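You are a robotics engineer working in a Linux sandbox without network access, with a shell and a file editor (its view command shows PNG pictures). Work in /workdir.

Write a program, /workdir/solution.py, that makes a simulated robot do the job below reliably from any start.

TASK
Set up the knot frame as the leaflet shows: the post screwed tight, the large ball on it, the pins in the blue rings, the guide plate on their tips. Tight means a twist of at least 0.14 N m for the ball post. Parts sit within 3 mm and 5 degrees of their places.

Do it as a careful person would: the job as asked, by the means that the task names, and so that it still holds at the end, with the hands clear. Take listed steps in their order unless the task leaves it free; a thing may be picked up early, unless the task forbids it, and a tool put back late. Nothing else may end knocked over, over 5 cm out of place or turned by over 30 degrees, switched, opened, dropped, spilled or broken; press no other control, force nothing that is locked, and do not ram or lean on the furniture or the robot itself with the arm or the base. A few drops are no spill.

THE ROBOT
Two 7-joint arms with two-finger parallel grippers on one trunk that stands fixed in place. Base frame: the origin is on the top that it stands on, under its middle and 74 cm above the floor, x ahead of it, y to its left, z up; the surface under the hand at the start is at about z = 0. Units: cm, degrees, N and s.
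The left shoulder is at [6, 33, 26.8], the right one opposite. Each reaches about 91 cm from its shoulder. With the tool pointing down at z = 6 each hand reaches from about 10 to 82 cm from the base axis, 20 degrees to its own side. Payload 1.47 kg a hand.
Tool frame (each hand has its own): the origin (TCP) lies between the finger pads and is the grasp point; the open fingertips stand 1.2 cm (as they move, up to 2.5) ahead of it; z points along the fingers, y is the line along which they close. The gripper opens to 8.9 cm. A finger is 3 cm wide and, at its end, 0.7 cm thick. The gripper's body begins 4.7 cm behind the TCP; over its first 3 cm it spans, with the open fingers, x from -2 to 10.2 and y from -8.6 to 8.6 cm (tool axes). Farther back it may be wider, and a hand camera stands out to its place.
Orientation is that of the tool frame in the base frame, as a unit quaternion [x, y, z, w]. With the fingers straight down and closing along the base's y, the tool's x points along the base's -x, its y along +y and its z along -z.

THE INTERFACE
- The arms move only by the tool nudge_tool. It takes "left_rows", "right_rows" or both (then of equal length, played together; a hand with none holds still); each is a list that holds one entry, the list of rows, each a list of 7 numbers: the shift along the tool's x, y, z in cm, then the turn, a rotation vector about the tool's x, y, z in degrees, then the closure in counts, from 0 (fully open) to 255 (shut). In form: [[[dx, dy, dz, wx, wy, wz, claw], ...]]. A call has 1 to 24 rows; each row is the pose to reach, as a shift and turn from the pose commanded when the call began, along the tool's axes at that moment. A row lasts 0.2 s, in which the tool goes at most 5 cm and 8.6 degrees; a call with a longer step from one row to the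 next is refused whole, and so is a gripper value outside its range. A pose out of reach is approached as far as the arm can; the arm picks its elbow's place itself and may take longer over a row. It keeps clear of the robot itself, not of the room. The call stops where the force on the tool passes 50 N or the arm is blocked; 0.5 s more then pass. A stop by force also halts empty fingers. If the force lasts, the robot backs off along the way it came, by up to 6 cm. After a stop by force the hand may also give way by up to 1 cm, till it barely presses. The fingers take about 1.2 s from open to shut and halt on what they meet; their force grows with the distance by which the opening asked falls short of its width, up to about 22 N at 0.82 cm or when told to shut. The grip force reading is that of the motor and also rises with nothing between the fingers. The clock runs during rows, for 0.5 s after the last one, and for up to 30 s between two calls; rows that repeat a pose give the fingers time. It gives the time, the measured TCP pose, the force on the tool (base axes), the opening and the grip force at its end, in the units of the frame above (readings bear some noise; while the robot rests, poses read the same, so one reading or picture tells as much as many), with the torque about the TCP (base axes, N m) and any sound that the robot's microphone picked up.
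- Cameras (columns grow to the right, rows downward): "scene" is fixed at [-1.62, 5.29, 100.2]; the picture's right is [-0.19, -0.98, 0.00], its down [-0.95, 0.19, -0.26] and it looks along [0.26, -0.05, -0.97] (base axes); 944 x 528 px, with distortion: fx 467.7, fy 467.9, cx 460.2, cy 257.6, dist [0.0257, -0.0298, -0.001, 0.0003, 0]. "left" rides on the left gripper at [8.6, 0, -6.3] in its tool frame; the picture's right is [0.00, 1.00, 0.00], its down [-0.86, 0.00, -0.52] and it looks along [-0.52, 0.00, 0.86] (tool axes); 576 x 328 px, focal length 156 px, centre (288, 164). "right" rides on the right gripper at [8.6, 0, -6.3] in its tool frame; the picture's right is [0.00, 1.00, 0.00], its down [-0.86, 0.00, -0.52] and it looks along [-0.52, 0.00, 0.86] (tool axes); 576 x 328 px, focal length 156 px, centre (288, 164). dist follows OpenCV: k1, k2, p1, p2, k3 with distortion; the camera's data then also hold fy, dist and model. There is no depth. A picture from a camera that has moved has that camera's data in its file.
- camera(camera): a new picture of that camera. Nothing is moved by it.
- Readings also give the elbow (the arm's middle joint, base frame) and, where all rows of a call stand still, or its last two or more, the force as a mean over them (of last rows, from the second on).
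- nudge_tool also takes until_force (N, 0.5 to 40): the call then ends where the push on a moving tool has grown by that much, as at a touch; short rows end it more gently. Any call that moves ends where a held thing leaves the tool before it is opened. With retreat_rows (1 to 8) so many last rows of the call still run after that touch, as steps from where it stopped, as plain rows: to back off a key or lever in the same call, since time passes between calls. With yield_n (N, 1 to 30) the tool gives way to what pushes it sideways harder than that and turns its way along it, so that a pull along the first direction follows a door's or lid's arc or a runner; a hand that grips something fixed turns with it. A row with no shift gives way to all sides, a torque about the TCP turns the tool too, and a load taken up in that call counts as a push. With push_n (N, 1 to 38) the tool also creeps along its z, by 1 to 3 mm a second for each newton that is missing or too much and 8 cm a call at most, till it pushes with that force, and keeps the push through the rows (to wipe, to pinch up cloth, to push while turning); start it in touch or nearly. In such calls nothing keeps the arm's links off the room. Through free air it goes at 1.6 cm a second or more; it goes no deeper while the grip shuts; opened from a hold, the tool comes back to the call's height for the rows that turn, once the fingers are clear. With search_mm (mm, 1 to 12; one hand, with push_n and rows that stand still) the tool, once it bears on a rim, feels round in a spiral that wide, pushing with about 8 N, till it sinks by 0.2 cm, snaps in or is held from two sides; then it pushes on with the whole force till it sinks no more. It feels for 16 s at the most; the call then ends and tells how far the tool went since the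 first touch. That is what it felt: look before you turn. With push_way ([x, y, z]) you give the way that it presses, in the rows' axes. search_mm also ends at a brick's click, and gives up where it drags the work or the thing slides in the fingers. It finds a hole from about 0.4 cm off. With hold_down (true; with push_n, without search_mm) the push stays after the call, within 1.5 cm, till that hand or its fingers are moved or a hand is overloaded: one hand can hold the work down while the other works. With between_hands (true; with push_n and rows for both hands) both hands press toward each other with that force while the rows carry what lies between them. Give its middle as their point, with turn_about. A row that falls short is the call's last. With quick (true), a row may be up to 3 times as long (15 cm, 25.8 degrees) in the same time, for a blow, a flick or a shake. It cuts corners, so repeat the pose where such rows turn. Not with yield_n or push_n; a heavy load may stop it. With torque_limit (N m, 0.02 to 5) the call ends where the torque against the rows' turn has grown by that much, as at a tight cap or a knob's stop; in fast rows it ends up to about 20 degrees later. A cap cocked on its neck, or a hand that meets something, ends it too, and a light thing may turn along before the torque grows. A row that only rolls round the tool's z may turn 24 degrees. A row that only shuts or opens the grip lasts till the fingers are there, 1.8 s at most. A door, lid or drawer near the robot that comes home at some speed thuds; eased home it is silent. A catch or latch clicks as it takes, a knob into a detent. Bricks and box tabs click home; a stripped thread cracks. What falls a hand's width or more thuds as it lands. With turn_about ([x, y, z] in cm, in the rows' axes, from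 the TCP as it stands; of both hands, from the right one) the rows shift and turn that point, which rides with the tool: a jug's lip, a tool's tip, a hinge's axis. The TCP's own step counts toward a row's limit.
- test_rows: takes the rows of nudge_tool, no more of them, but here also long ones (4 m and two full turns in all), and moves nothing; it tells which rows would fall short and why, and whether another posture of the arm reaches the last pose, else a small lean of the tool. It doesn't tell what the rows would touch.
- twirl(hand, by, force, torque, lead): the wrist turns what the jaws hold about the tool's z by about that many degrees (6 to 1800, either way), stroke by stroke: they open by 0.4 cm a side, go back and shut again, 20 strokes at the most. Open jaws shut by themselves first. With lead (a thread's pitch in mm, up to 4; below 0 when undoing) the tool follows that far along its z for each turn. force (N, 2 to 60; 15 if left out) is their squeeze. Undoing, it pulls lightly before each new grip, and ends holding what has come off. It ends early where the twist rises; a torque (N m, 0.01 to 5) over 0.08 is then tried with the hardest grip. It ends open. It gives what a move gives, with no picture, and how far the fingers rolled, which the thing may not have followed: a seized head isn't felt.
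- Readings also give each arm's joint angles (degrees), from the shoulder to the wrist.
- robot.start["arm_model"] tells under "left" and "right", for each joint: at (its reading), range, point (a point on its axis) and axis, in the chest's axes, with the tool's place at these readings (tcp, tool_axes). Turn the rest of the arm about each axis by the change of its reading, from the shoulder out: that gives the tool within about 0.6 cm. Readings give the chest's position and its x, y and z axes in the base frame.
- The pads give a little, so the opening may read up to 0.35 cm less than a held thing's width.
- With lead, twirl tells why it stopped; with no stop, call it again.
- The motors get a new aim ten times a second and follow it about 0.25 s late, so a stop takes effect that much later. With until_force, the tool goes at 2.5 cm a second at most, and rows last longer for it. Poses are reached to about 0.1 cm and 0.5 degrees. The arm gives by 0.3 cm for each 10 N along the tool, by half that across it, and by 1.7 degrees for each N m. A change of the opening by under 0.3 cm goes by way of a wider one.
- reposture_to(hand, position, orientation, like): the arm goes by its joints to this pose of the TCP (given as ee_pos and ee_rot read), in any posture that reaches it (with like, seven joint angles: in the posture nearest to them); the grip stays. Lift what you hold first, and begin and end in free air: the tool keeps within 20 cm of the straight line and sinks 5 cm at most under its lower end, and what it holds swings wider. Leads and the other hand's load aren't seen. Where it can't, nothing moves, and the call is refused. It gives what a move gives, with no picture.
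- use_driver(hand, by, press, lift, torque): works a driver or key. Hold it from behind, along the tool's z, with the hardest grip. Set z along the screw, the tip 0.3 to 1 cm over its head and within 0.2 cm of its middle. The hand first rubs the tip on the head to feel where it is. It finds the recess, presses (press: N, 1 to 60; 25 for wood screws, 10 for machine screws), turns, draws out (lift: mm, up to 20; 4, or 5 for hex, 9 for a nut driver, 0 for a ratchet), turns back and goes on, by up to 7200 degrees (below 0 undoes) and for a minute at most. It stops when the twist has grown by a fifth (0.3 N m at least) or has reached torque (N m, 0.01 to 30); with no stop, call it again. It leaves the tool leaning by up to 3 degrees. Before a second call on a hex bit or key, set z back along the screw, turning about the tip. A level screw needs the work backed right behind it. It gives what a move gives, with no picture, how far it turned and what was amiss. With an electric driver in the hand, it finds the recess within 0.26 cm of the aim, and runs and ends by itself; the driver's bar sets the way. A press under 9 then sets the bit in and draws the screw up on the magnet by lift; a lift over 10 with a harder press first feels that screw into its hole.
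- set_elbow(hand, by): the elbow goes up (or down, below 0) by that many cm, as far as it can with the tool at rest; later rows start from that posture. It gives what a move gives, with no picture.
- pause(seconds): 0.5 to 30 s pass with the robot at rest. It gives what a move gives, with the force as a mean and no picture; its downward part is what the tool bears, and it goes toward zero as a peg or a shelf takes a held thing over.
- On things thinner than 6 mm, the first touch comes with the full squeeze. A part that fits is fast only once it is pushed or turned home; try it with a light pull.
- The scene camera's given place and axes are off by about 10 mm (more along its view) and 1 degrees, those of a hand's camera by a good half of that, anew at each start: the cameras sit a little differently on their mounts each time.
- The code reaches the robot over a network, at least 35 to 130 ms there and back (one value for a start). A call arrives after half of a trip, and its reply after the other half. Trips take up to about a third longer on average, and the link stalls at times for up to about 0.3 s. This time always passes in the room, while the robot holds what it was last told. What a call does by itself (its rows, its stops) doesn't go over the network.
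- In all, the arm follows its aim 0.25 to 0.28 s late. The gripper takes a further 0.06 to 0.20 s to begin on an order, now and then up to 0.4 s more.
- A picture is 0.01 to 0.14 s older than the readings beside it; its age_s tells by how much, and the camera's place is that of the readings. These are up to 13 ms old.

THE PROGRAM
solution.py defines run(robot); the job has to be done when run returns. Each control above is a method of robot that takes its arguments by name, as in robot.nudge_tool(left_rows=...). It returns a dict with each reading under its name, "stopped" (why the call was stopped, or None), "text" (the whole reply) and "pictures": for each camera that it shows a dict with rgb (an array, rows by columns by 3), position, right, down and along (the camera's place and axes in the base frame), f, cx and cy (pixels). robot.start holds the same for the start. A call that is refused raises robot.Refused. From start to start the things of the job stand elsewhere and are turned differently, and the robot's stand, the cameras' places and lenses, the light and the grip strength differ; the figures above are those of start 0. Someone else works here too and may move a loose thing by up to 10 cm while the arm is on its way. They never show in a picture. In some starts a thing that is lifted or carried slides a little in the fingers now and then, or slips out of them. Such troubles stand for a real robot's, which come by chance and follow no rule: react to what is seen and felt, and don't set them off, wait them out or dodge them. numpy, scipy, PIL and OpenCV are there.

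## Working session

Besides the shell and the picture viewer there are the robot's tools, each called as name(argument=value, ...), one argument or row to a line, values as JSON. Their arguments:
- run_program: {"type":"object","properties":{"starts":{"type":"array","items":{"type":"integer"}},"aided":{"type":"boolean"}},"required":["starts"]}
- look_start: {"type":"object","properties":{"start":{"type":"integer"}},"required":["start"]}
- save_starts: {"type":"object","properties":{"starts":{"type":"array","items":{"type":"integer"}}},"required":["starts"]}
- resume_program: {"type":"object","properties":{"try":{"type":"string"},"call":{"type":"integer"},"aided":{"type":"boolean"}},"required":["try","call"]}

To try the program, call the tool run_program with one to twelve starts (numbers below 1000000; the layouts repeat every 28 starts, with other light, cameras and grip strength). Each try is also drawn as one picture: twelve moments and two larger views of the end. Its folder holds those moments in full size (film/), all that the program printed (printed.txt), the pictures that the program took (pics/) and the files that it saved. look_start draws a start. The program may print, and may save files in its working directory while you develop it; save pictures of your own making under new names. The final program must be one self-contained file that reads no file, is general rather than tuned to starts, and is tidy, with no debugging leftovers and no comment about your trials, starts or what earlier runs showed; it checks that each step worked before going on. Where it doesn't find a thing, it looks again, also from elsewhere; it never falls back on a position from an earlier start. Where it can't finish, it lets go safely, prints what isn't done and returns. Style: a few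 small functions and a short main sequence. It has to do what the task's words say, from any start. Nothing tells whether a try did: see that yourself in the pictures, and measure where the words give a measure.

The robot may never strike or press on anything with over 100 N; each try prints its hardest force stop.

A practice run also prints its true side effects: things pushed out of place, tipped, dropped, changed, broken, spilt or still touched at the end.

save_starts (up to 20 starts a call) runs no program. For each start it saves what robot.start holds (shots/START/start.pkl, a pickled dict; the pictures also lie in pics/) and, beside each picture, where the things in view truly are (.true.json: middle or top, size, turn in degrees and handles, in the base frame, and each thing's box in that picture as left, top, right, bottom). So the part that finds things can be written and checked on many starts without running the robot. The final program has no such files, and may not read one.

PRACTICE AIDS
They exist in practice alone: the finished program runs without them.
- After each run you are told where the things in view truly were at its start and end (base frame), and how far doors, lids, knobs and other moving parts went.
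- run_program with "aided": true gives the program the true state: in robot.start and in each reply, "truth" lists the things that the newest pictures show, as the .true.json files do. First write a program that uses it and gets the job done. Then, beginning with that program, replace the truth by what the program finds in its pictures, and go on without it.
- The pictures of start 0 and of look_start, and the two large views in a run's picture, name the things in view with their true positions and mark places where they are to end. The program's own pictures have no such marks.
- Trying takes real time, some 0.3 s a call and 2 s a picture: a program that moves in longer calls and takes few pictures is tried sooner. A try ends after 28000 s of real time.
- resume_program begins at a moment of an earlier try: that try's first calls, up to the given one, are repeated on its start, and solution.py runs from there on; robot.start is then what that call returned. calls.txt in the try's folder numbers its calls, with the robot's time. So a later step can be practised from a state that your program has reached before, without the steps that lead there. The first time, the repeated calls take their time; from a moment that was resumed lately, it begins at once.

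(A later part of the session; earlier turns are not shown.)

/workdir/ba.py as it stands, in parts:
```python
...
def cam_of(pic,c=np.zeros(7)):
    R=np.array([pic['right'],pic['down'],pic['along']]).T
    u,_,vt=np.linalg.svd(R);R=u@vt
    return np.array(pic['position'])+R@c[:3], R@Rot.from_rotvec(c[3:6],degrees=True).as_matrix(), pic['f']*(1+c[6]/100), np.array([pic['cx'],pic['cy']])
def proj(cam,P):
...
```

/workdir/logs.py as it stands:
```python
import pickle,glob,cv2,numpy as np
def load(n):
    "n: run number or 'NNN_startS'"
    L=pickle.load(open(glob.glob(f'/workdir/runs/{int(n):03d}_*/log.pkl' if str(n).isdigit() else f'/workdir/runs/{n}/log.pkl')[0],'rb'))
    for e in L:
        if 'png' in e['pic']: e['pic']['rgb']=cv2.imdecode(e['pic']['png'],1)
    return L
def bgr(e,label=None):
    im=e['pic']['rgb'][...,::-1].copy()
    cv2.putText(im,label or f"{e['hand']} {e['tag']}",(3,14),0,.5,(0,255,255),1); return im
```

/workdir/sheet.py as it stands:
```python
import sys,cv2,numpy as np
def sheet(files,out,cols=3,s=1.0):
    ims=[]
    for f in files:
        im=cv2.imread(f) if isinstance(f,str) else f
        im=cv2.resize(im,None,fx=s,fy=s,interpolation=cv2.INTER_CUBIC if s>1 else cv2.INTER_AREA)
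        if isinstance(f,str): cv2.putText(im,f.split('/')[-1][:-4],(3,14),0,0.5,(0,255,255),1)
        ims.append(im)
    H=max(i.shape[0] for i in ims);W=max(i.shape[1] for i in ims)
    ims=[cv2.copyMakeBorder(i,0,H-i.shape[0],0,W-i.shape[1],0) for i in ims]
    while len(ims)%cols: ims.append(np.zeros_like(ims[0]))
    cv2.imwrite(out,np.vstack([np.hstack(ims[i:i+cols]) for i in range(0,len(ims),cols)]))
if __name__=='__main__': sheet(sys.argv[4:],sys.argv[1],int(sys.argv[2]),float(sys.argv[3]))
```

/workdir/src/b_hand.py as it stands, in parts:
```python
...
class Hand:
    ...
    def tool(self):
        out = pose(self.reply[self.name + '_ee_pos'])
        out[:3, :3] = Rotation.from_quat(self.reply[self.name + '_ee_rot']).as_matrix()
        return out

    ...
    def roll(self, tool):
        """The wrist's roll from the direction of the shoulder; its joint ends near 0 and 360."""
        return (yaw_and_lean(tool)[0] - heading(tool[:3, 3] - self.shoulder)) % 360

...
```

View /workdir/v/a.png

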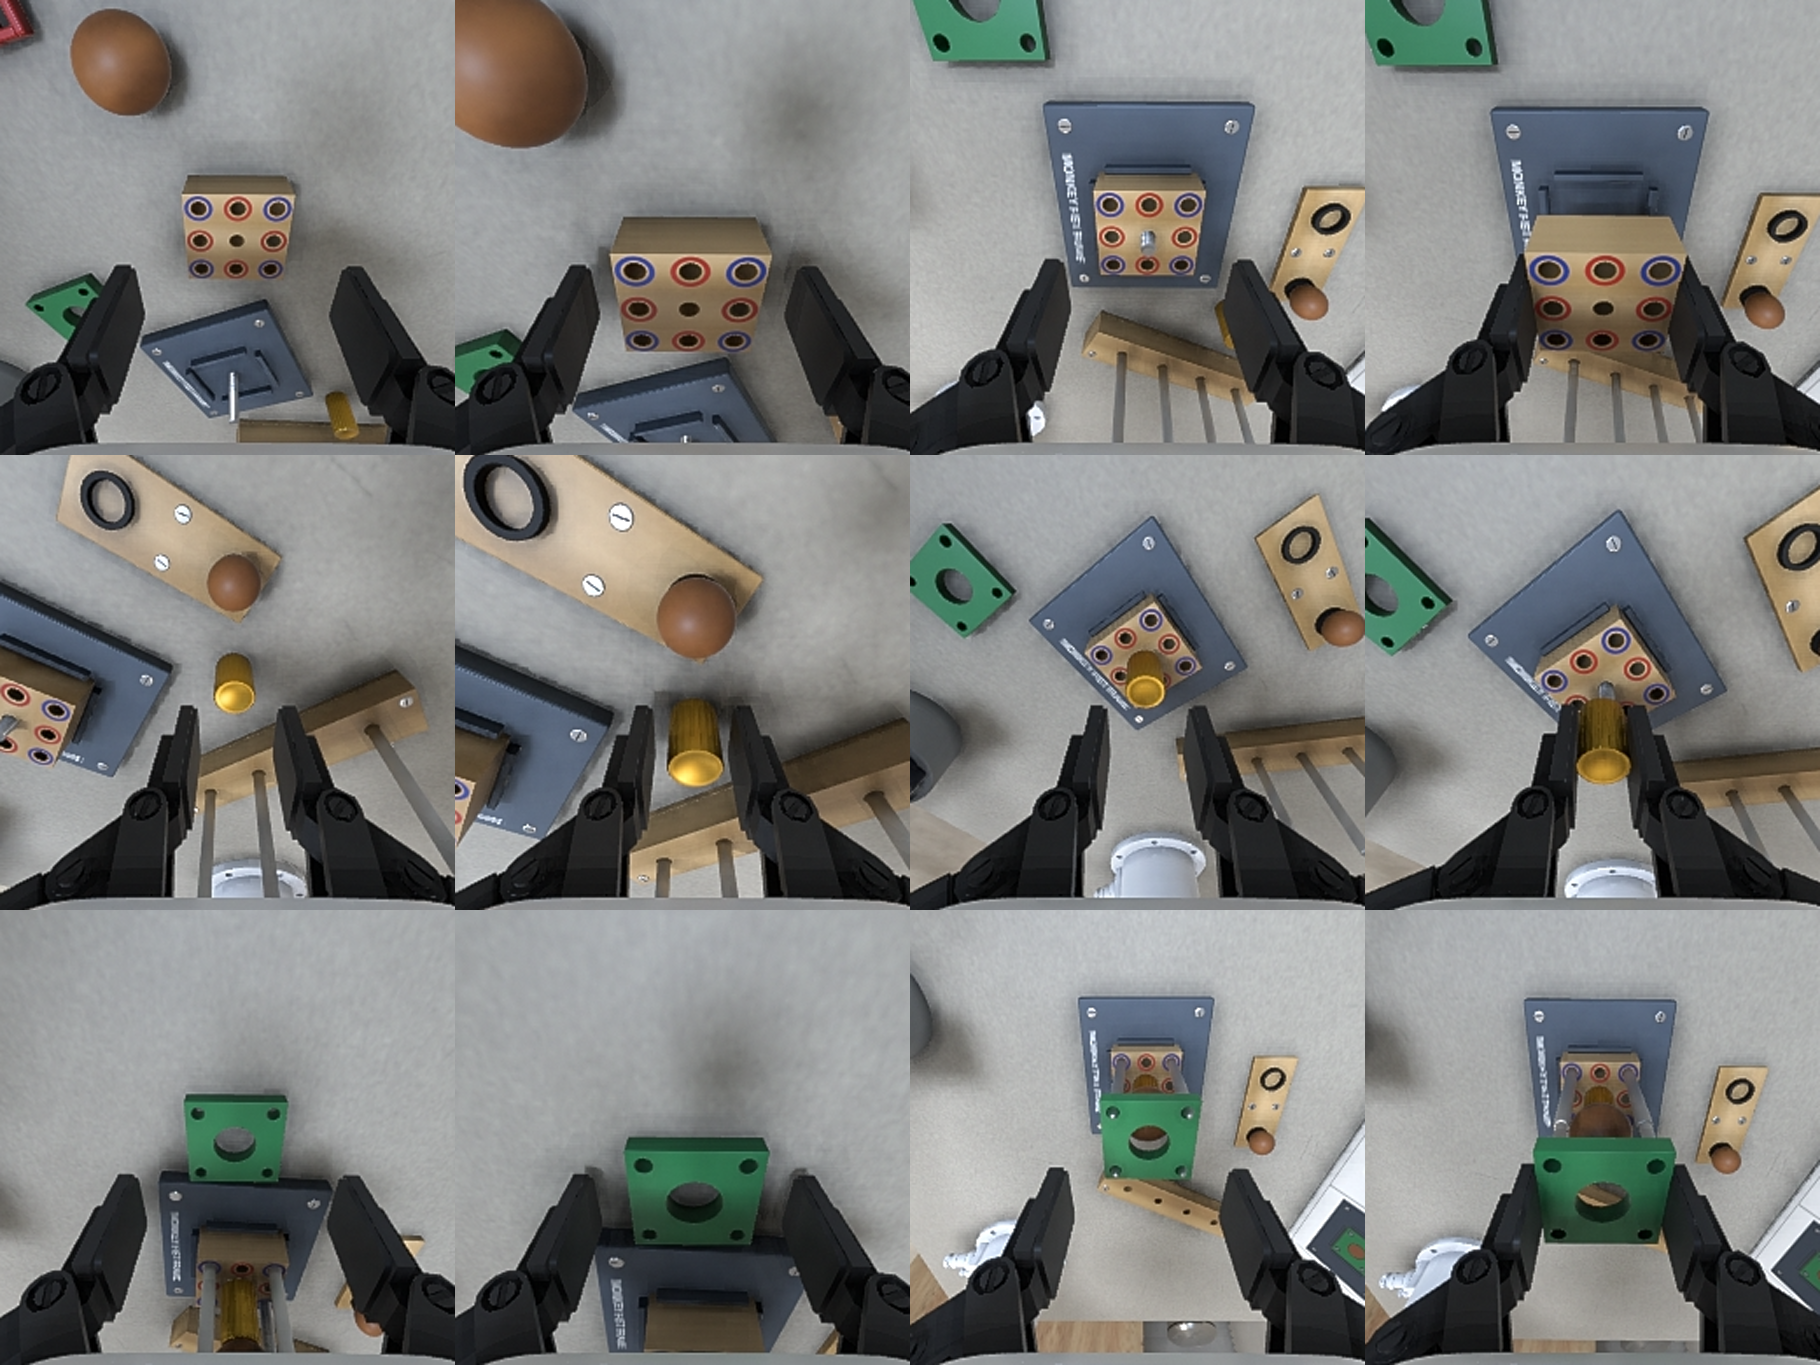

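```bash
cd /workdir && cat > src/a_shapes.py <<'E'
"""Sets up the monkey fist frame: block, ball post, large ball, four pins, guide plate.

Lengths are in cm, angles in degrees. A pose is a 4 x 4 matrix in the robot's base frame.
A part's own frame has its origin in the part's middle, with z up as the part is built in.
"""
from dataclasses import dataclass
from itertools import pairwise, product

import cv2
import numpy as np
from scipy.spatial import cKDTree
from scipy.spatial.transform import Rotation


class Trouble(Exception):
    """A step did not go as it should."""


# ---------------------------------------------------------------- geometry

X, Y, Z = np.eye(3)


def pose(place=(0, 0, 0), turn=(0, 0, 0)):
    out = np.eye(4)
    out[:3, :3] = cv2.Rodrigues(np.radians(np.array(turn, float)))[0]
    out[:3, 3] = place
    return out


def upright(place, yaw=0.0):
    return pose(place, (0, 0, yaw))


def raised(at, height):
    return pose((0, 0, height)) @ at


def backed(tool, distance):
    return tool @ pose((0, 0, -distance))


def shifted(at, change):
    """The pose after a shift and a turn about its own origin, both along the base's axes."""
    out = pose(turn=change[3:]) @ at
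    out[:3, 3] = at[:3, 3] + change[:3]
    return out


def tool_at(place, yaw, pitch=0.0):
    """Fingers down, the camera looking toward yaw; a positive pitch makes it look more steeply."""
    return upright(place, yaw) @ pose(turn=(0, 180 + pitch, 0))


def yaw_and_lean(tool):
    plumb = pose(turn=-unit(np.cross(-Z, tool[:3, 2])) * tilt(-tool[:3, 2])) @ tool
    return heading(-plumb[:3, 0]), turn_of(inverse(plumb) @ tool)[:2]


def inverse(at):
    return np.linalg.inv(at)


def apply(at, points):
    return points @ at[:3, :3].T + at[:3, 3]


def length(vectors):
    return np.linalg.norm(vectors, axis=-1)


def unit(vectors):
    return vectors / np.maximum(length(vectors), 1e-9)[..., None]


def turn_of(at):
    return Rotation.from_matrix(at[:3, :3]).as_rotvec(degrees=True)


def heading(vector):
    return np.degrees(np.arctan2(vector[1], vector[0]))


def tilt(axis):
    return np.degrees(np.arccos(np.clip(axis[2], -1, 1)))


def apart(a, b):
    return length(a[:3, 3] - b[:3, 3])


def span(low, high, step=0.6):
    return np.linspace(low, high, int(np.ceil((high - low) / step)) + 1)


def grid(*axes):
    return np.stack(np.meshgrid(*axes, indexing='ij'), -1).reshape(-1, len(axes))


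# ---------------------------------------------------------------- shapes as points and as edges

def circle(radius, z=0.0, count=24):
    a = np.linspace(0, 2 * np.pi, count, endpoint=False)
    return np.c_[radius * np.cos(a), radius * np.sin(a), np.full(count, z)]


def box(x, y, z):
    points = grid(span(-x, x), span(-y, y), span(-z, z))
    return points[np.isclose(abs(points), (x, y, z)).any(1)]


def tube(radius, low, high, count=24):
    return np.vstack([circle(radius, z, count) for z in span(low, high)])


def sphere(radius):
    return np.vstack([circle(radius * np.sin(a), radius * np.cos(a)) for a in span(0, np.pi, 0.2)])


def edges(points, along, first, second):
    """Samples of an edge: their place, its direction, and the normals of the two faces that meet there."""
    return np.stack(np.broadcast_arrays(points, along, first, second), 1)


def line(start, end, first, second, step=0.45):
    count = int(np.ceil(length(end - start) / step))
    return edges(start + np.outer((np.arange(count) + 0.5) / count, end - start), unit(end - start), first, second)


def box_edges(*half):
    out = []
    for axis, a, b in product(range(3), (1, -1), (1, -1)):
        along, first, second = np.roll(np.eye(3), -axis, 0) * [[1], [a], [b]]
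        middle = (first + second) * half
        out.append(line(middle - along * half, middle + along * half, first, second))
    return np.vstack(out)


def rim(radius, z, count=20):
    """Where the end face of a rod meets its side."""
    out = circle(1, count=count)
    return edges(circle(radius, z, count), np.cross(Z, out), np.sign(z) * Z, out)


def marks(radius, z, places=((0, 0),), count=12):
    """Circles on a flat face: holes, printed rings, screw heads."""
    along, normal = np.cross(Z, circle(1, count=count)), np.sign(z) * Z
    return np.vstack([edges(circle(radius, z, count) + (x, y, 0), along, normal, normal) for x, y in places])


def flanks(*profile):
    """Both sides of a rod, as seen from its x axis; the profile lists radius and z."""
    return np.vstack([line(r * side + z * Z, r2 * side + z2 * Z, X + side / 99, side / 99 - X, 0.35)
                      for (r, z), (r2, z2) in pairwise(profile) for side in (Y, -Y)])


def horizon(radius):
    """The outline of a ball, as seen from its x axis."""
    out = np.roll(circle(1, count=36), 1, 1)
    return edges(radius * out, np.cross(X, out), X + out / 99, out / 99 - X)


# ---------------------------------------------------------------- the kit

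@dataclass(eq=False)
class Kind:
    name: str
    form: str                       # box, rod or ball
    half: tuple                     # half its size along x, y and z
    tone: str
    skin: np.ndarray                # points on its surface
    edges: np.ndarray


@dataclass(eq=False)
class Thing:
    kind: Kind
    at: np.ndarray = None           # None while its place is unknown


def boxlike(name, half, tone, *circles):
    return Kind(name, 'box', half, tone, box(*half), np.vstack([box_edges(*half), *circles]))


def both_faces(radius, z, places=((0, 0),), count=12):
    return np.vstack([marks(radius, z, places, count), marks(radius, -z, places, count)])


CORNERS = [(2, 2), (-2, 2), (-2, -2), (2, -2)]
RINGS = [*CORNERS, (2, 0), (0, 2), (-2, 0), (0, -2)]
SLOTS = (-6, -2, 2, 6)
BASE_TOP, BLOCK_TOP, STUD_TOP, PIN_FLOOR = 1.2, 3.7, 5.0, 0.4

BASE = boxlike('base', (5.5, 6.5, 0.6), 'slate', marks(0.45, 0.6, grid((4.5, -4.5), (5.5, -5.5))))
RACK = boxlike('pin rack', (9.2, 1.8, 1.2), 'wood')
BLOCK = boxlike('pin block', (2.8, 2.8, 1.25), 'painted wood', both_faces(0.42, 1.25, RINGS), marks(0.75, 1.25, RINGS))
PLATE = boxlike('guide plate', (2.7, 2.7, 0.5), 'green', both_faces(0.34, 0.5, CORNERS), both_faces(1.2, 0.5, count=24))
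POST = Kind('ball post', 'rod', (1.1, 1.1, 1.6), 'brass', tube(1.1, -1.6, 1.6),
            np.vstack([flanks((1.1, -1.6), (1.1, 1.6)), rim(1.1, 1.6), rim(1.1, -1.6), marks(0.4, -1.6)]))
PIN = Kind('pin', 'rod', (0.4, 0.4, 5.75), 'steel', tube(0.4, -5.75, 5.75, 8),
           np.vstack([flanks((0.4, -5.75), (0.4, 4.25)), flanks((0.3, 4.25), (0.3, 5.35), (0.1, 5.75)),
                      rim(0.4, -5.75), rim(0.1, 5.75, 6)]))
BALL = Kind('large ball', 'ball', (1.9, 1.9, 1.9), 'brown', sphere(1.9), horizon(1.92))
LEAFLET = Kind('leaflet', 'box', (21, 14.85, 0.1), 'paper', grid(span(-21, 21, 1), span(-14.85, 14.85, 1), [0]),
               box_edges(21, 14.85, 0.1)[::3])


def standing(kind, frame, x=0.0, y=0.0, z=0.0):
    """The pose of a part whose foot is at this place of a frame on the table."""
    return frame @ pose((x, y, z + kind.half[2] - frame[2, 3]))


# ---------------------------------------------------------------- the robot's own shape

def robot_body():
    """Points on the mast and on the feet of both arms."""
    pole = tube(2.0, 11.8, 45, 12)
    pole[:, 0] -= 1 + 0.1 * (pole[:, 2] - 11.8)
    foot = np.vstack([tube(6.4, 0, 1, 48), tube(4.8, 1, 16, 36)])
    return np.vstack([tube(5.1, 0, 9, 48), box(9.9, 2.9, 1.45) + (-3.2, 0, 10.45), pole, foot + (6, 33, 0), foot + (6, -33, 0)])


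def fingertips(gap):
    """How far the fingertips stand ahead of the tool's origin at this opening."""
    return np.sqrt(5.5 ** 2 - (gap / 2 - 0.95) ** 2) - 3.03


def hand_boxes(gap):
    """The hand as boxes (x from, x to, |y| from, |y| to, front z), each reaching back along the tool."""
    tip, pad = fingertips(gap), gap / 2
    return np.array([(-1.55, 1.55, pad, pad + 0.8, tip), (-1.55, 1.55, pad, pad + 1.6, tip - 1.1),
                     (-1.5, 1.5, pad + 0.5, pad + 3.0, tip - 3.7), (-1.0, 1.0, pad + 0.5, min(pad + 5.3, 9.1), tip - 5.2),
                     (-3.1, 3.1, -9, 5.7, -4.4), (-4.3, 4.3, -9, 5.9, -9.5), (-6.1, 0, -9, 3.0, -7.5),
                     (0, 11.6, -9, 1.8, -5.8), (-6.2, 6.2, -9, 6.2, -15.5)])


def clearance(tool, gap, obstacles, far=3.0):
    """The least distance from the hand to the obstacles, up to far."""
    local = apply(inverse(tool), obstacles)
    local = local[(local[:, 2] < 2.5 + far) & (abs(local[:, 0] - 2.7) < 9 + far) & (abs(local[:, 1]) < 9.1 + far)]
    x, y, z = local[:, :1], abs(local[:, 1:2]), local[:, 2:]
    b = hand_boxes(gap).T
    outside = np.stack([np.maximum(b[0] - x, x - b[1]), np.maximum(b[2] - y, y - b[3]), z - b[4]])
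    distance = np.sqrt((np.maximum(outside, 0) ** 2).sum(0)) + np.minimum(outside.max(0), 0)
    return distance.min(initial=far)
E
cat > src/c1_see.py <<'E'


# ---------------------------------------------------------------- pictures

# Colours as (warmth, greenness), measured against the grey of the table.
HUES = {'grey': [(0, 0)], 'slate': [(-0.27, -0.02)], 'green': [(-0.31, 0.4), (-0.2, 0.2)],
        'wood': [(0.27, 0.02), (0.43, 0.05)], 'brown': [(0.63, -0.02), (0.48, -0.05)],
        'brass': [(1.15, 0.33), (0.75, 0.22), (0.4, 0.18)], 'paint': [(0.5, -0.2), (0.1, -0.14), (-0.3, -0.2)],
        'other': [(0.03, 0.38), (-0.9, -0.05), (1.5, -0.15), (0.9, -0.45)]}
LENS = pose((8.6, 0, -6.3), (0, -31.12, 0)) @ pose(turn=(0, 0, 90))


def tone_maps(rgb, table):
    """For each tone, how much every pixel has of it. table marks pixels that mostly show the table."""
    red, green, blue = np.moveaxis(np.log(cv2.GaussianBlur(rgb, (0, 0), 0.6) + 8), 2, 0)
    colour = np.dstack([red - blue, green - (red + blue) / 2, (red + green + blue) / 3])
    colour -= np.median(colour[table], 0)
    warm, greenish, light = np.moveaxis(colour, 2, 0)
    off = np.array([np.min([(warm - a) ** 2 + 4 * (greenish - b) ** 2 for a, b in hues], 0) for hues in HUES.values()])
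    share = np.exp((off.min(0) - off) / 0.015)
    tones = dict(zip(HUES, share / share.sum(0)))
    around = cv2.medianBlur(np.clip(colour * 70 + 128, 0, 255).astype(np.uint8), 21) / np.float32(70) - 128 / 70
    tones['steel'] = tones['grey'] * np.clip(length(colour - around) / 0.15 - 0.2, 0, 1)
    tones['painted wood'] = tones['wood'] + tones['brown'] + tones['paint']
    tones['paper'] = np.clip(-warm / 0.06, -2, 2.5)
    tones['anything'] = np.maximum(1 - tones['grey'], np.clip((-0.6 - light) / 0.3, 0, 1))
    return {name: tone.astype(np.float32) for name, tone in tones.items()}


def blocked(eye, points, boxes):
    """Which points are hidden from the eye by boxes, each given as a pose and half its size."""
    frames, halves = inverse(np.array([b[0] for b in boxes])), np.array([b[1] for b in boxes])[:, None]
    start = (frames[:, :3, :3] @ eye + frames[:, :3, 3])[:, None]
    way = (points - eye - 0.25 * unit(points - eye)) @ frames[:, :3, :3].transpose(0, 2, 1) + 1e-9
    a, b = (-halves - start) / way, (halves - start) / way
    return (np.maximum(np.minimum(a, b).max(2), 0) < np.minimum(np.maximum(a, b).min(2), 1)).any(0)


def facing(kind, at, eye):
    """The pose of a round part, spun so that its x axis points to the eye."""
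    if kind.form == 'box':
        return at
    local = apply(inverse(at), eye)
    return at @ upright((0, 0, 0), heading(local)) @ pose(turn=(0, tilt(unit(local)) - 90 if kind.form == 'ball' else 0, 0))


class View:
    """One picture from a hand's camera."""

    def __init__(self, hand, picture):
        self.hand, self.rgb = hand, picture['rgb'].astype(np.float32)
        self.lens = np.array([[picture['f'], 0, picture['cx']], [0, picture['f'], picture['cy']], [0, 0, 1]])
        self.given = pose(picture['position'])
        self.given[:3, :3] = Rotation.from_matrix(np.c_[picture['right'], picture['down'], picture['along']]).as_matrix()
        self.tool = self.given @ inverse(LENS)
        self.fingers = [(self.tool @ pose(((x + x2) / 2, side * (max(y, 0) + y2) / 2, z - 5)), ((x2 - x) / 2, (y2 - max(y, 0)) / 2, 5))
                        for x, x2, y, y2, z in hand_boxes(hand.gap)[:5] for side in (1, -1)]
        height, width = self.rgb.shape[:2]
        rays = grid(np.arange(2, height, 4), np.arange(2, width, 4), [1])[:, (1, 0, 2)] @ inverse(self.lens).T @ self.given[:3, :3].T
        ground = self.eye + rays * self.eye[2] / np.maximum(-rays[:, 2:], 0.01)
        clear = ~blocked(self.eye, ground, self.fingers)
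        table = clear & (abs(ground - (25, 0, 0)) < (20, 45, 1)).all(1)
        self.clear, table = (cv2.resize(mask.reshape(-1, width // 4).astype(np.float32), (width, height))
                             for mask in (clear, table if table.sum() > 200 else clear))
        self.tones = tone_maps(self.rgb, table > 0.5)

    @property
    def camera(self):
        return self.given @ pose(self.hand.mount[:3], self.hand.mount[3:])

    @property
    def eye(self):
        return self.camera[:3, 3]

    def pixels(self, points):
        seen = apply(inverse(self.camera), points) @ self.lens.T
        return seen[..., :2] / np.maximum(seen[..., 2:], 1e-3)

    def layers(self, image, xs, ys, zs):
        """The image laid onto level grids at the heights zs."""
        project = self.lens @ inverse(self.camera)[:3]
        warps = (project @ [[0, xs[1] - xs[0], xs[0]], [ys[1] - ys[0], 0, ys[0]], [0, 0, z], [0, 0, 1]] for z in zs)
        ahead = (np.add.outer(xs * project[2, 0], ys * project[2, 1])[..., None] + zs * project[2, 2] + project[2, 3]) > 2
        return ahead * np.dstack([cv2.warpPerspective(image, warp, (len(ys), len(xs)), flags=cv2.WARP_INVERSE_MAP | cv2.INTER_LINEAR)
                                  for warp in warps])

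    def outline(self, kind, at, others, inner=False):
        """The visible edge samples: their points, their pixels, and the outward direction in the picture."""
        eye, at = self.eye, facing(kind, at, self.eye)
        points, along, first, second = np.moveaxis(kind.edges @ at[:3, :3].T, 1, 0)
        points = points + at[:3, 3]
        sight = unit(eye - points)
        a, b = (first * sight).sum(1), (second * sight).sum(1)
        pixels = self.pixels(points)
        keep = (a * b < 0) | (inner & (np.minimum(a, b) > 0.2))
        keep &= ((pixels > 4) & (pixels < np.array(self.rgb.shape[1::-1]) - 5)).all(1)
        keep[keep] = ~blocked(eye, points[keep], self.fingers + [(t.at, t.kind.half) for t in others if t.at is not None])
        points, pixels = points[keep], pixels[keep]
        across = unit(self.pixels(points + 0.01 * along[keep]) - pixels)[:, ::-1] * (1, -1)
        outward = ((self.pixels(points + 0.01 * (first + second)[keep]) - pixels) * across).sum(1, keepdims=True)
        return points, pixels, np.where(outward < 0, -across, across)


def profiles(image, pixels, across, steps):
    """The image's values at these steps (in pixels) across each edge sample."""
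    places = (pixels[:, None] + across[:, None] * np.asarray(steps)[..., None]).astype(np.float32)
    return cv2.remap(image, places, None, cv2.INTER_LINEAR, borderMode=cv2.BORDER_REPLICATE)


def match(kind, at, views, others=()):
    """How well the kind's tone ends at its outline: near 1 where the part is, near 0 elsewhere."""
    contrast = []
    for view in views:
        points, pixels, across = view.outline(kind, at, others)
        if len(points):
            step = np.maximum(1.4, 0.25 * view.lens[0, 0] / length(points - view.eye))
            inside, outside = profiles(view.tones[kind.tone], pixels, across, np.outer(step, (-1, 1))).T
            contrast.extend(np.clip(inside - outside, -1, 1))
    return np.sum(contrast) / (len(contrast) + 3)


def edge_offsets(view, kind, at, others, window, fine):
    """How far the edges in the picture lie from the model's: points, gradients of that, offsets, weights."""
    points, pixels, across = view.outline(kind, at, others, inner=fine)
    if not len(points):
        return points, points, np.zeros(0), np.zeros(0)
    steps = np.arange(-2.5 * window - 0.5, 2.5 * window + 0.6, 0.5)
    values = profiles(view.rgb if fine else view.tones[kind.tone], pixels, across, steps)
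    rise, steps = values[:, 2:] - values[:, :-2], steps[1:-1]
    strength = (length(rise) / 25) ** 3 if fine else (np.maximum(-rise, 0) / 0.2) ** 2
    strength = strength * np.exp(-0.5 * (steps / window) ** 2)
    total = strength.sum(1) + 1e-9
    local = apply(inverse(view.camera), points)
    gradients = np.c_[across, -(across * local[:, :2]).sum(1) / local[:, 2]] * view.lens[0, 0] / local[:, 2:]
    return points, gradients @ view.camera[:3, :3].T, strength @ steps / total, total / (total + 2)


def levers(points, gradients, origin):
    return np.c_[gradients, np.radians(np.cross(points - origin, gradients))]


COARSE = [(5, False), (4, False), (3, False), (2, False), (1.5, False)]
FINE = [(1.2, True), (1.0, True), (0.8, True), (0.8, True), (0.8, True)]
MOUNT_SLACK = np.array([0.5, 0.5, 0.5, 0.7, 0.7, 0.7])


def adjust(loose, views, others=(), passes=COARSE + FINE, hands=()):
    """Moves things, and the cameras on the given hands, till the models' edges lie on those in the pictures.

    loose maps each thing to its slack, a 6 x 6 matrix whose columns are likely shifts and turns.
    """
    unknowns = [*loose, *hands]
    starts = {thing: thing.at for thing in loose}
    values = np.array([np.zeros(6) for _ in loose] + [hand.mount / MOUNT_SLACK for hand in hands])
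    for window, fine in passes:
        normal, right = np.eye(values.size), -values.ravel()
        for (thing, slack), view in product(loose.items(), views):
            points, gradients, offsets, weights = edge_offsets(view, thing.kind, thing.at, [t for t in others if t is not thing], window, fine)
            rows = np.zeros((len(points), *values.shape))
            rows[:, unknowns.index(thing)] = levers(points, gradients, thing.at[:3, 3]) @ slack
            if view.hand in hands:
                rows[:, unknowns.index(view.hand)] = -levers(points, gradients, view.eye) @ np.kron(np.eye(2), view.camera[:3, :3]) * MOUNT_SLACK
            rows = rows.reshape(len(points), values.size)
            weights = weights / (1 + (offsets / (0.6 * window)) ** 2) / window ** 2
            normal += rows.T * weights @ rows
            right += rows.T * weights @ offsets
        values += np.linalg.solve(normal, right).reshape(values.shape)
        for (thing, slack), value in zip(loose.items(), values):
            thing.at = shifted(starts[thing], slack @ value)
        for hand, value in zip(hands, values[len(loose):]):
            hand.mount = value * MOUNT_SLACK


FLAT = np.diag([1, 1, 0, 0, 0, 10.0])
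FREE = np.diag([1, 1, 1, 15, 15, 15.0])


def fitted(kind, at, slack, views, others=(), passes=COARSE + FINE):
    """The match and the pose of the best fit near the given pose."""
    trial = Thing(kind, at)
    adjust({trial: slack}, views, others, passes)
    return match(kind, trial.at, views, others), trial.at


# ---------------------------------------------------------------- finding things

CELL = 0.35
XS, YS = np.arange(-2, 60, CELL), np.arange(-45, 45, CELL)


def volume(views, tone, zs):
    """For the cells over the table: the share of the views that see this tone there."""
    found = sum(view.layers(view.tones[tone] * view.clear, XS, YS, zs) for view in views)
    return found / np.maximum(sum(view.layers(view.clear, XS, YS, zs) for view in views), 2)


def guesses(kind, turns, views, top, count):
    """Poses at which the kind fills cells of its tone and leaves those beside it empty, the best first."""
    zs = np.arange(0.3, top, CELL)
    cells, corner = volume(views, kind.tone, zs), np.array([XS[0], YS[0], zs[0]])
    random = np.random.default_rng(0)
    seeds = random.permutation(np.argwhere(cells > 0.55 * cells.max()))[:3000]
    cells = np.pad(cells, 64)
    inside = random.permutation(kind.skin)[:40] * np.maximum(1 - 0.4 / np.array(kind.half), 0)
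    found = []
    for turn in turns:
        skin, body = apply(turn, kind.skin), apply(turn, inside)
        hull = cv2.convexHull(skin[:, :2].astype(np.float32))[:, 0]
        edge = np.vstack([np.linspace(a, b, int(length(b - a) * 2) + 1, endpoint=False) + 0.6 * unit(b - a)[::-1] * (1, -1)
                          for a, b in zip(hull, np.roll(hull, -1, 0))])
        beside = np.c_[edge, skin[cKDTree(skin[:, :2]).query(edge, 4)[1], 2].mean(1)]
        anchor = body[length(body).argmin()]
        places = corner + seeds * CELL - anchor

        def filled(points):
            offsets = np.round((points - anchor) / CELL).astype(int) + 64
            return cells.ravel()[(seeds @ cells.strides)[:, None] // 4 + offsets @ cells.strides // 4].mean(1)

        scores = filled(body) - filled(random.permutation(beside)[:40]) - 0.04 * abs(places[:, 2] + skin[:, 2].min())
        found += [(scores[i], pose(places[i]) @ turn) for i in np.argsort(-scores)[:40]]
    best = []
    for _, at in sorted(found, key=lambda f: -f[0]):
        near = [other for other in best if apart(at, other) < 3]
        if len(near) < 3 and all(differ(kind, at, other) > 1.0 for other in near):
            best.append(at)
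        if len(best) == count:
            break
    return best


def differ(kind, a, b):
    """How far a part's surface at one pose lies from that at another, at most."""
    return cKDTree(apply(a, kind.skin)).query(apply(b, kind.skin[::5]))[0].max()
E
cat > off.py <<'E'
import numpy as np,cv2,time,types,sys
from logs import load,bgr
from sheet import sheet
np.set_printoptions(suppress=True,precision=2,linewidth=200)
exec(open('src/a_shapes.py').read()+open('src/c1_see.py').read())
class H:
    def __init__(s,n): s.name=n; s.mount=np.zeros(6); s.gap=8.87
NAMES={BLOCK:'pin block',POST:'ball post',BALL:'large core ball',PLATE:'guide plate',PIN:'frame pin'}
def view(e,hands):
    h=hands[e['hand']]; h.gap=e['gap']; v=View(h,e['pic']); v.e=e; return v
def truth(L,kind):
    for e in L:
        for t in e['truth']:
            if kind in (BASE,RACK) and t['name']=='small core ball':
                c=np.array(t['centre'])*(1,1,0); return upright(c+(-12.03,6.95,.6)) if kind is BASE else upright(c+(-8.5,-9.1,1.2),-28)
            if t['name']==NAMES.get(kind): return upright(t['centre'],t['yaw'])
def draw(v,things,s=3,box=None,others=()):
    im=cv2.resize(v.rgb[...,::-1].astype(np.uint8),None,fx=s,fy=s,interpolation=cv2.INTER_CUBIC); P=[]
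    for t in things:
        p,px,ac=v.outline(t.kind,t.at,[o for o in list(things)+list(others) if o is not t],True); P.append(px)
        for q in px: cv2.circle(im,tuple(np.round(((q+.5)*s-.5)*16).astype(int)),12,(0,255,0),-1,cv2.LINE_AA,4)
    if box:
        c=(v.pixels(things[0].at[:3,3])*s).astype(int); c=np.clip(c,box//2,np.array(im.shape[1::-1])-box//2); im=im[c[1]-box//2:c[1]+box//2,c[0]-box//2:c[0]+box//2]
    return im
RUNS=['011','012_start8','012_start24','012_start23','012_start3']
E
cat > t4.py <<'E'
from off import *
for r in RUNS:
    L=load(r)[:12]; hands={n:H(n) for n in('left','right')}
    t=time.time(); V=[view(e,hands) for e in L]; print(r,'views',round(time.time()-t,2))
    S=[v for v in V if v.e['tag']=='survey']; found=[]
    for kind,step,rng in((BASE,6,180),(RACK,5,180),(BLOCK,10,90),(PLATE,10,90),(POST,90,90),(BALL,90,90)):
        t=time.time(); G=guesses(kind,[upright((0,0,0),y) for y in range(0,rng,step)],S,2*kind.half[2]+1.5,5); t1=time.time()-t
        R=[fitted(kind,upright((*g[:2,3],kind.half[2] if kind is not BALL else g[2,3]),heading(g[:3,0])),FLAT if kind is not BALL else FREE,S,found,COARSE) for g in G]
        T=truth(L,kind); b=max(R,key=lambda r:r[0]); found.append(Thing(kind,b[1]))
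        print('  ',kind.name,[(round(float(s),2),round(float(apart(a,T)),1)) for s,a in R],f'{t1:.1f} {time.time()-t:.1f}s')
E
python3 t4.py
```

```text
011 views 0.61
   base [(0.4, 0.5), (0.39, 0.3), (0.35, 0.3), (0.1, 1.5), (0.09, 1.6)] 0.2 0.3s
   pin rack [(0.35, 0.4), (0.32, 0.3), (0.29, 0.2), (0.23, 3.7), (0.23, 2.7)] 0.1 0.2s
   pin block [(0.33, 0.4), (0.28, 0.4), (0.18, 0.3), (0.16, 33.9), (0.15, 16.6)] 0.1 0.2s
   guide plate [(0.45, 0.5), (0.53, 0.4), (0.51, 0.6)] 0.1 0.1s
   ball post [(0.37, 0.2), (0.39, 40.7), (0.37, 0.2)] 0.1 0.1s
   large ball [(0.54, 1.3), (0.48, 1.0), (0.53, 1.3)] 0.1 0.1s
012_start8 views 0.57
   base [(0.39, 0.2), (0.38, 0.2), (0.12, 1.4), (0.11, 2.0), (0.37, 0.0)] 0.2 0.2s
   pin rack [(0.4, 0.4), (0.4, 0.6), (0.36, 1.6), (0.38, 0.3), (0.28, 4.5)] 0.1 0.2s
   pin block [(0.22, 0.3), (0.27, 0.3), (0.12, 36.4), (0.16, 27.1), (0.36, 0.3)] 0.1 0.2s
   guide plate [(0.36, 0.3), (0.24, 0.5), (0.41, 0.3), (0.28, 0.9)] 0.1 0.1s
   ball post [(0.6, 0.6), (0.6, 0.6), (0.27, 37.6)] 0.1 0.1s
   large ball [(0.42, 1.3), (0.38, 0.9), (0.15, 36.3), (0.29, 1.0)] 0.1 0.1s
012_start24 views 0.43
   base [(0.3, 0.4), (0.35, 0.3), (0.37, 0.3), (0.13, 0.9), (0.24, 1.1)] 0.1 0.2s
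   pin rack [(0.3, 0.7), (0.13, 19.2), (0.13, 19.1), (0.19, 3.8), (0.3, 0.7)] 0.1 0.2s
   pin block [(0.31, 0.7), (0.31, 0.2), (0.29, 0.7), (0.16, 23.5), (0.29, 34.1)] 0.1 0.2s
   guide plate [(0.35, 0.3), (0.33, 0.1), (0.36, 0.3)] 0.1 0.1s
   ball post [(0.51, 1.1), (0.51, 1.1), (0.42, 32.1)] 0.1 0.1s
   large ball [(0.38, 1.3), (0.34, 1.0)] 0.1 0.1s
012_start23 views 0.44
   base [(0.1, 0.9), (0.15, 1.2), (0.36, 0.1), (0.09, 0.8), (0.16, 1.3)] 0.1 0.2s
   pin rack [(0.43, 0.2), (0.42, 0.4), (0.31, 3.1), (0.43, 0.2), (0.25, 5.9)] 0.1 0.2s
   pin block [(0.33, 0.6), (0.48, 0.3), (0.15, 21.5), (0.33, 0.7), (0.2, 12.0)] 0.1 0.2s
   guide plate [(0.44, 0.6), (0.3, 0.2), (0.44, 0.6)] 0.1 0.1s
   ball post [(0.39, 0.2), (0.39, 0.2), (0.36, 0.2)] 0.1 0.1s
   large ball [(0.57, 1.6), (0.56, 1.4)] 0.1 0.1s
012_start3 views 0.47
   base [(0.33, 0.2), (0.3, 0.1), (0.33, 0.2), (0.12, 3.8), (0.15, 1.2)] 0.1 0.2s
   pin rack [(0.49, 0.2), (0.49, 0.2), (0.45, 0.8), (0.36, 3.6), (0.33, 4.9)] 0.1 0.2s
   pin block [(0.34, 0.3), (0.21, 0.1), (0.32, 0.2), (0.18, 34.6), (0.12, 30.6)] 0.1 0.2s
   guide plate [(0.38, 0.3), (0.36, 0.2), (0.37, 0.3)] 0.1 0.1s
   ball post [(0.43, 20.8), (0.43, 20.9), (0.29, 0.1), (0.43, 20.8)] 0.1 0.1s
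   large ball [(0.34, 0.6), (0.22, 40.6), (0.35, 1.0)] 0.1 0.1s
```

```bash
cd /workdir && cat > t4.py <<'E'
from off import *
ims=[]
for r in RUNS:
    L=load(r)[:12]; hands={n:H(n) for n in('left','right')}
    V=[view(e,hands) for e in L]; print(r)
    S=[v for v in V if v.e['tag']=='survey']; found=[]
    for kind,step,rng in((BASE,6,180),(RACK,5,180),(BLOCK,10,90),(PLATE,10,90),(POST,90,90),(BALL,90,90)):
        G=guesses(kind,[upright((0,0,0),y) for y in range(0,rng,step)],S,2*kind.half[2]+1.5,5)
        R=[fitted(kind,upright((*g[:2,3],kind.half[2] if kind is not BALL else g[2,3]),heading(g[:3,0])),FLAT if kind is not BALL else FREE,V,found,COARSE) for g in G]
        T=truth(L,kind); b=max(R,key=lambda r:r[0]); found.append(Thing(kind,b[1]))
        if kind is BASE:
            adjust({found[0]:FLAT},V,found,[(8,False),(6,False)]+COARSE,list(hands.values())); print('  coarse',*[h.mount for h in hands.values()],found[0].at[:3,3]-T[:3,3])
            adjust({found[0]:FLAT},V,found,FINE+FINE,list(hands.values())); print('  fine  ',*[h.mount for h in hands.values()],found[0].at[:3,3]-T[:3,3],match(BASE,found[0].at,V))
        print('  ',kind.name,[(round(float(s),2),round(float(apart(a,T)),2)) for s,a in R])
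    ims+=[draw(V[i],found,3,450) for i in (3,5,9,7)]
sheet(ims[:12],'v/a.png',4,1)
E
python3 t4.py
```

```text
011
  coarse [ 0.04 -0.07 -0.33 -0.32  0.5   0.48] [-0.4   0.27 -0.7  -0.05  0.02 -0.11] [ 0.03 -0.04  0.  ]
  fine   [ 0.06 -0.18 -0.35 -0.45  0.4   0.56] [-0.43  0.22 -0.72 -0.13  0.11 -0.17] [-0.01 -0.06  0.  ] 0.8726156
   base [(0.42, 0.25), (0.45, 0.16), (0.43, 0.17), (0.07, 1.89), (0.08, 1.76)]
   pin rack [(0.79, 0.2), (0.79, 0.2), (0.79, 0.19), (0.27, 15.52), (0.35, 11.66)]
   pin block [(0.76, 0.09), (0.76, 0.09), (0.72, 0.11), (0.13, 28.67), (0.45, 33.9)]
   guide plate [(0.92, 0.17), (0.92, 0.16), (0.92, 0.17)]
   ball post [(0.87, 0.19), (0.87, 0.19), (0.34, 41.1)]
   large ball [(0.66, 0.16), (0.67, 0.18)]
012_start8
  coarse [ 0.24 -0.22 -0.78 -0.13  0.66  0.78] [ 0.02 -0.25 -0.44 -0.15 -0.   -0.54] [0.03 0.02 0.  ]
  fine   [ 0.3  -0.26 -0.81 -0.22  0.5   0.94] [-0.08 -0.2  -0.43 -0.01  0.28 -0.47] [0.01 0.02 0.  ] 0.8641447
   base [(0.39, 0.1), (0.39, 0.2), (0.09, 1.78), (0.07, 2.7), (0.39, 0.09)]
   pin rack [(0.69, 0.1), (0.69, 0.1), (0.69, 0.09), (0.51, 1.31), (0.44, 3.19)]
   pin block [(0.64, 0.1), (0.63, 0.11), (0.14, 25.95), (0.63, 0.1), (0.17, 16.23)]
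   guide plate [(0.62, 0.48), (0.62, 0.52), (0.44, 0.5)]
   ball post [(0.71, 0.31), (0.71, 0.31)]
   large ball [(0.54, 0.29), (0.54, 0.26), (0.16, 35.57)]
012_start24
  coarse [ 0.17 -0.1  -0.44  0.11 -0.3  -0.26] [ 1.11 -0.15  0.8  -0.15 -0.07 -0.1 ] [ 0.04 -0.06  0.  ]
  fine   [ 0.19 -0.14 -0.46  0.07 -0.43 -0.01] [ 1.08 -0.21  0.78 -0.3   0.03 -0.1 ] [ 0.01 -0.05  0.  ] 0.87240577
   base [(0.32, 0.3), (0.35, 0.22), (0.38, 0.05), (0.11, 1.21), (0.19, 2.27)]
   pin rack [(0.8, 0.22), (0.8, 0.23), (0.56, 1.75), (0.8, 0.22), (0.51, 3.51)]
   pin block [(0.69, 0.14), (0.21, 0.56), (0.69, 0.16), (0.29, 24.96), (0.31, 33.41)]
   guide plate [(0.79, 0.12), (0.79, 0.12), (0.77, 0.11)]
   ball post [(0.87, 0.19), (0.87, 0.19), (0.31, 31.88)]
   large ball [(0.8, 0.08), (0.8, 0.07)]
012_start23
  coarse [-0.03 -0.21 -1.93 -0.35 -0.04 -0.03] [ 0.04  0.44 -1.17 -0.09 -0.01  0.38] [ 0.07 -0.03  0.  ]
  fine   [-0.06 -0.22 -1.82 -0.34 -0.    0.15] [ 0.08  0.33 -1.09 -0.33 -0.1   0.45] [ 0.07 -0.03  0.  ] 0.80836236
   base [(0.19, 1.34), (0.09, 1.27), (0.23, 0.21), (0.07, 0.99), (0.08, 2.29)]
   pin rack [(0.73, 0.16), (0.73, 0.17), (0.3, 18.68), (0.3, 18.7), (0.3, 18.7)]
   pin block [(0.13, 27.8), (0.27, 22.13), (0.18, 21.83), (0.76, 0.22), (0.12, 29.35)]
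   guide plate [(0.91, 0.17), (0.91, 0.17), (0.91, 0.17)]
   ball post [(0.62, 0.26), (0.62, 0.27)]
   large ball [(0.81, 0.1), (0.81, 0.09), (0.81, 0.11)]
012_start3
  coarse [-0.18  0.11 -0.74 -0.05 -0.28 -0.36] [ 0.15 -0.67 -0.25 -0.14 -0.06  0.3 ] [0.08 0.05 0.  ]
  fine   [-0.14  0.02 -0.77 -0.19 -0.39 -0.32] [ 0.11 -0.63 -0.22 -0.05  0.02  0.27] [0.05 0.02 0.  ] 0.8441856
   base [(0.39, 0.26), (0.35, 0.13), (0.32, 0.18), (0.13, 4.11), (0.1, 1.74)]
   pin rack [(0.71, 0.14), (0.71, 0.15), (0.71, 0.16), (0.48, 2.04), (0.23, 18.7)]
   pin block [(0.72, 0.2), (0.72, 0.21), (0.72, 0.21), (0.16, 35.02), (0.14, 31.37)]
   guide plate [(0.85, 0.15), (0.85, 0.14), (0.85, 0.15)]
   ball post [(0.73, 0.04), (0.73, 0.05), (0.36, 22.09)]
   large ball [(0.57, 0.42), (0.57, 0.47), (0.57, 0.52), (0.19, 40.81)]
```

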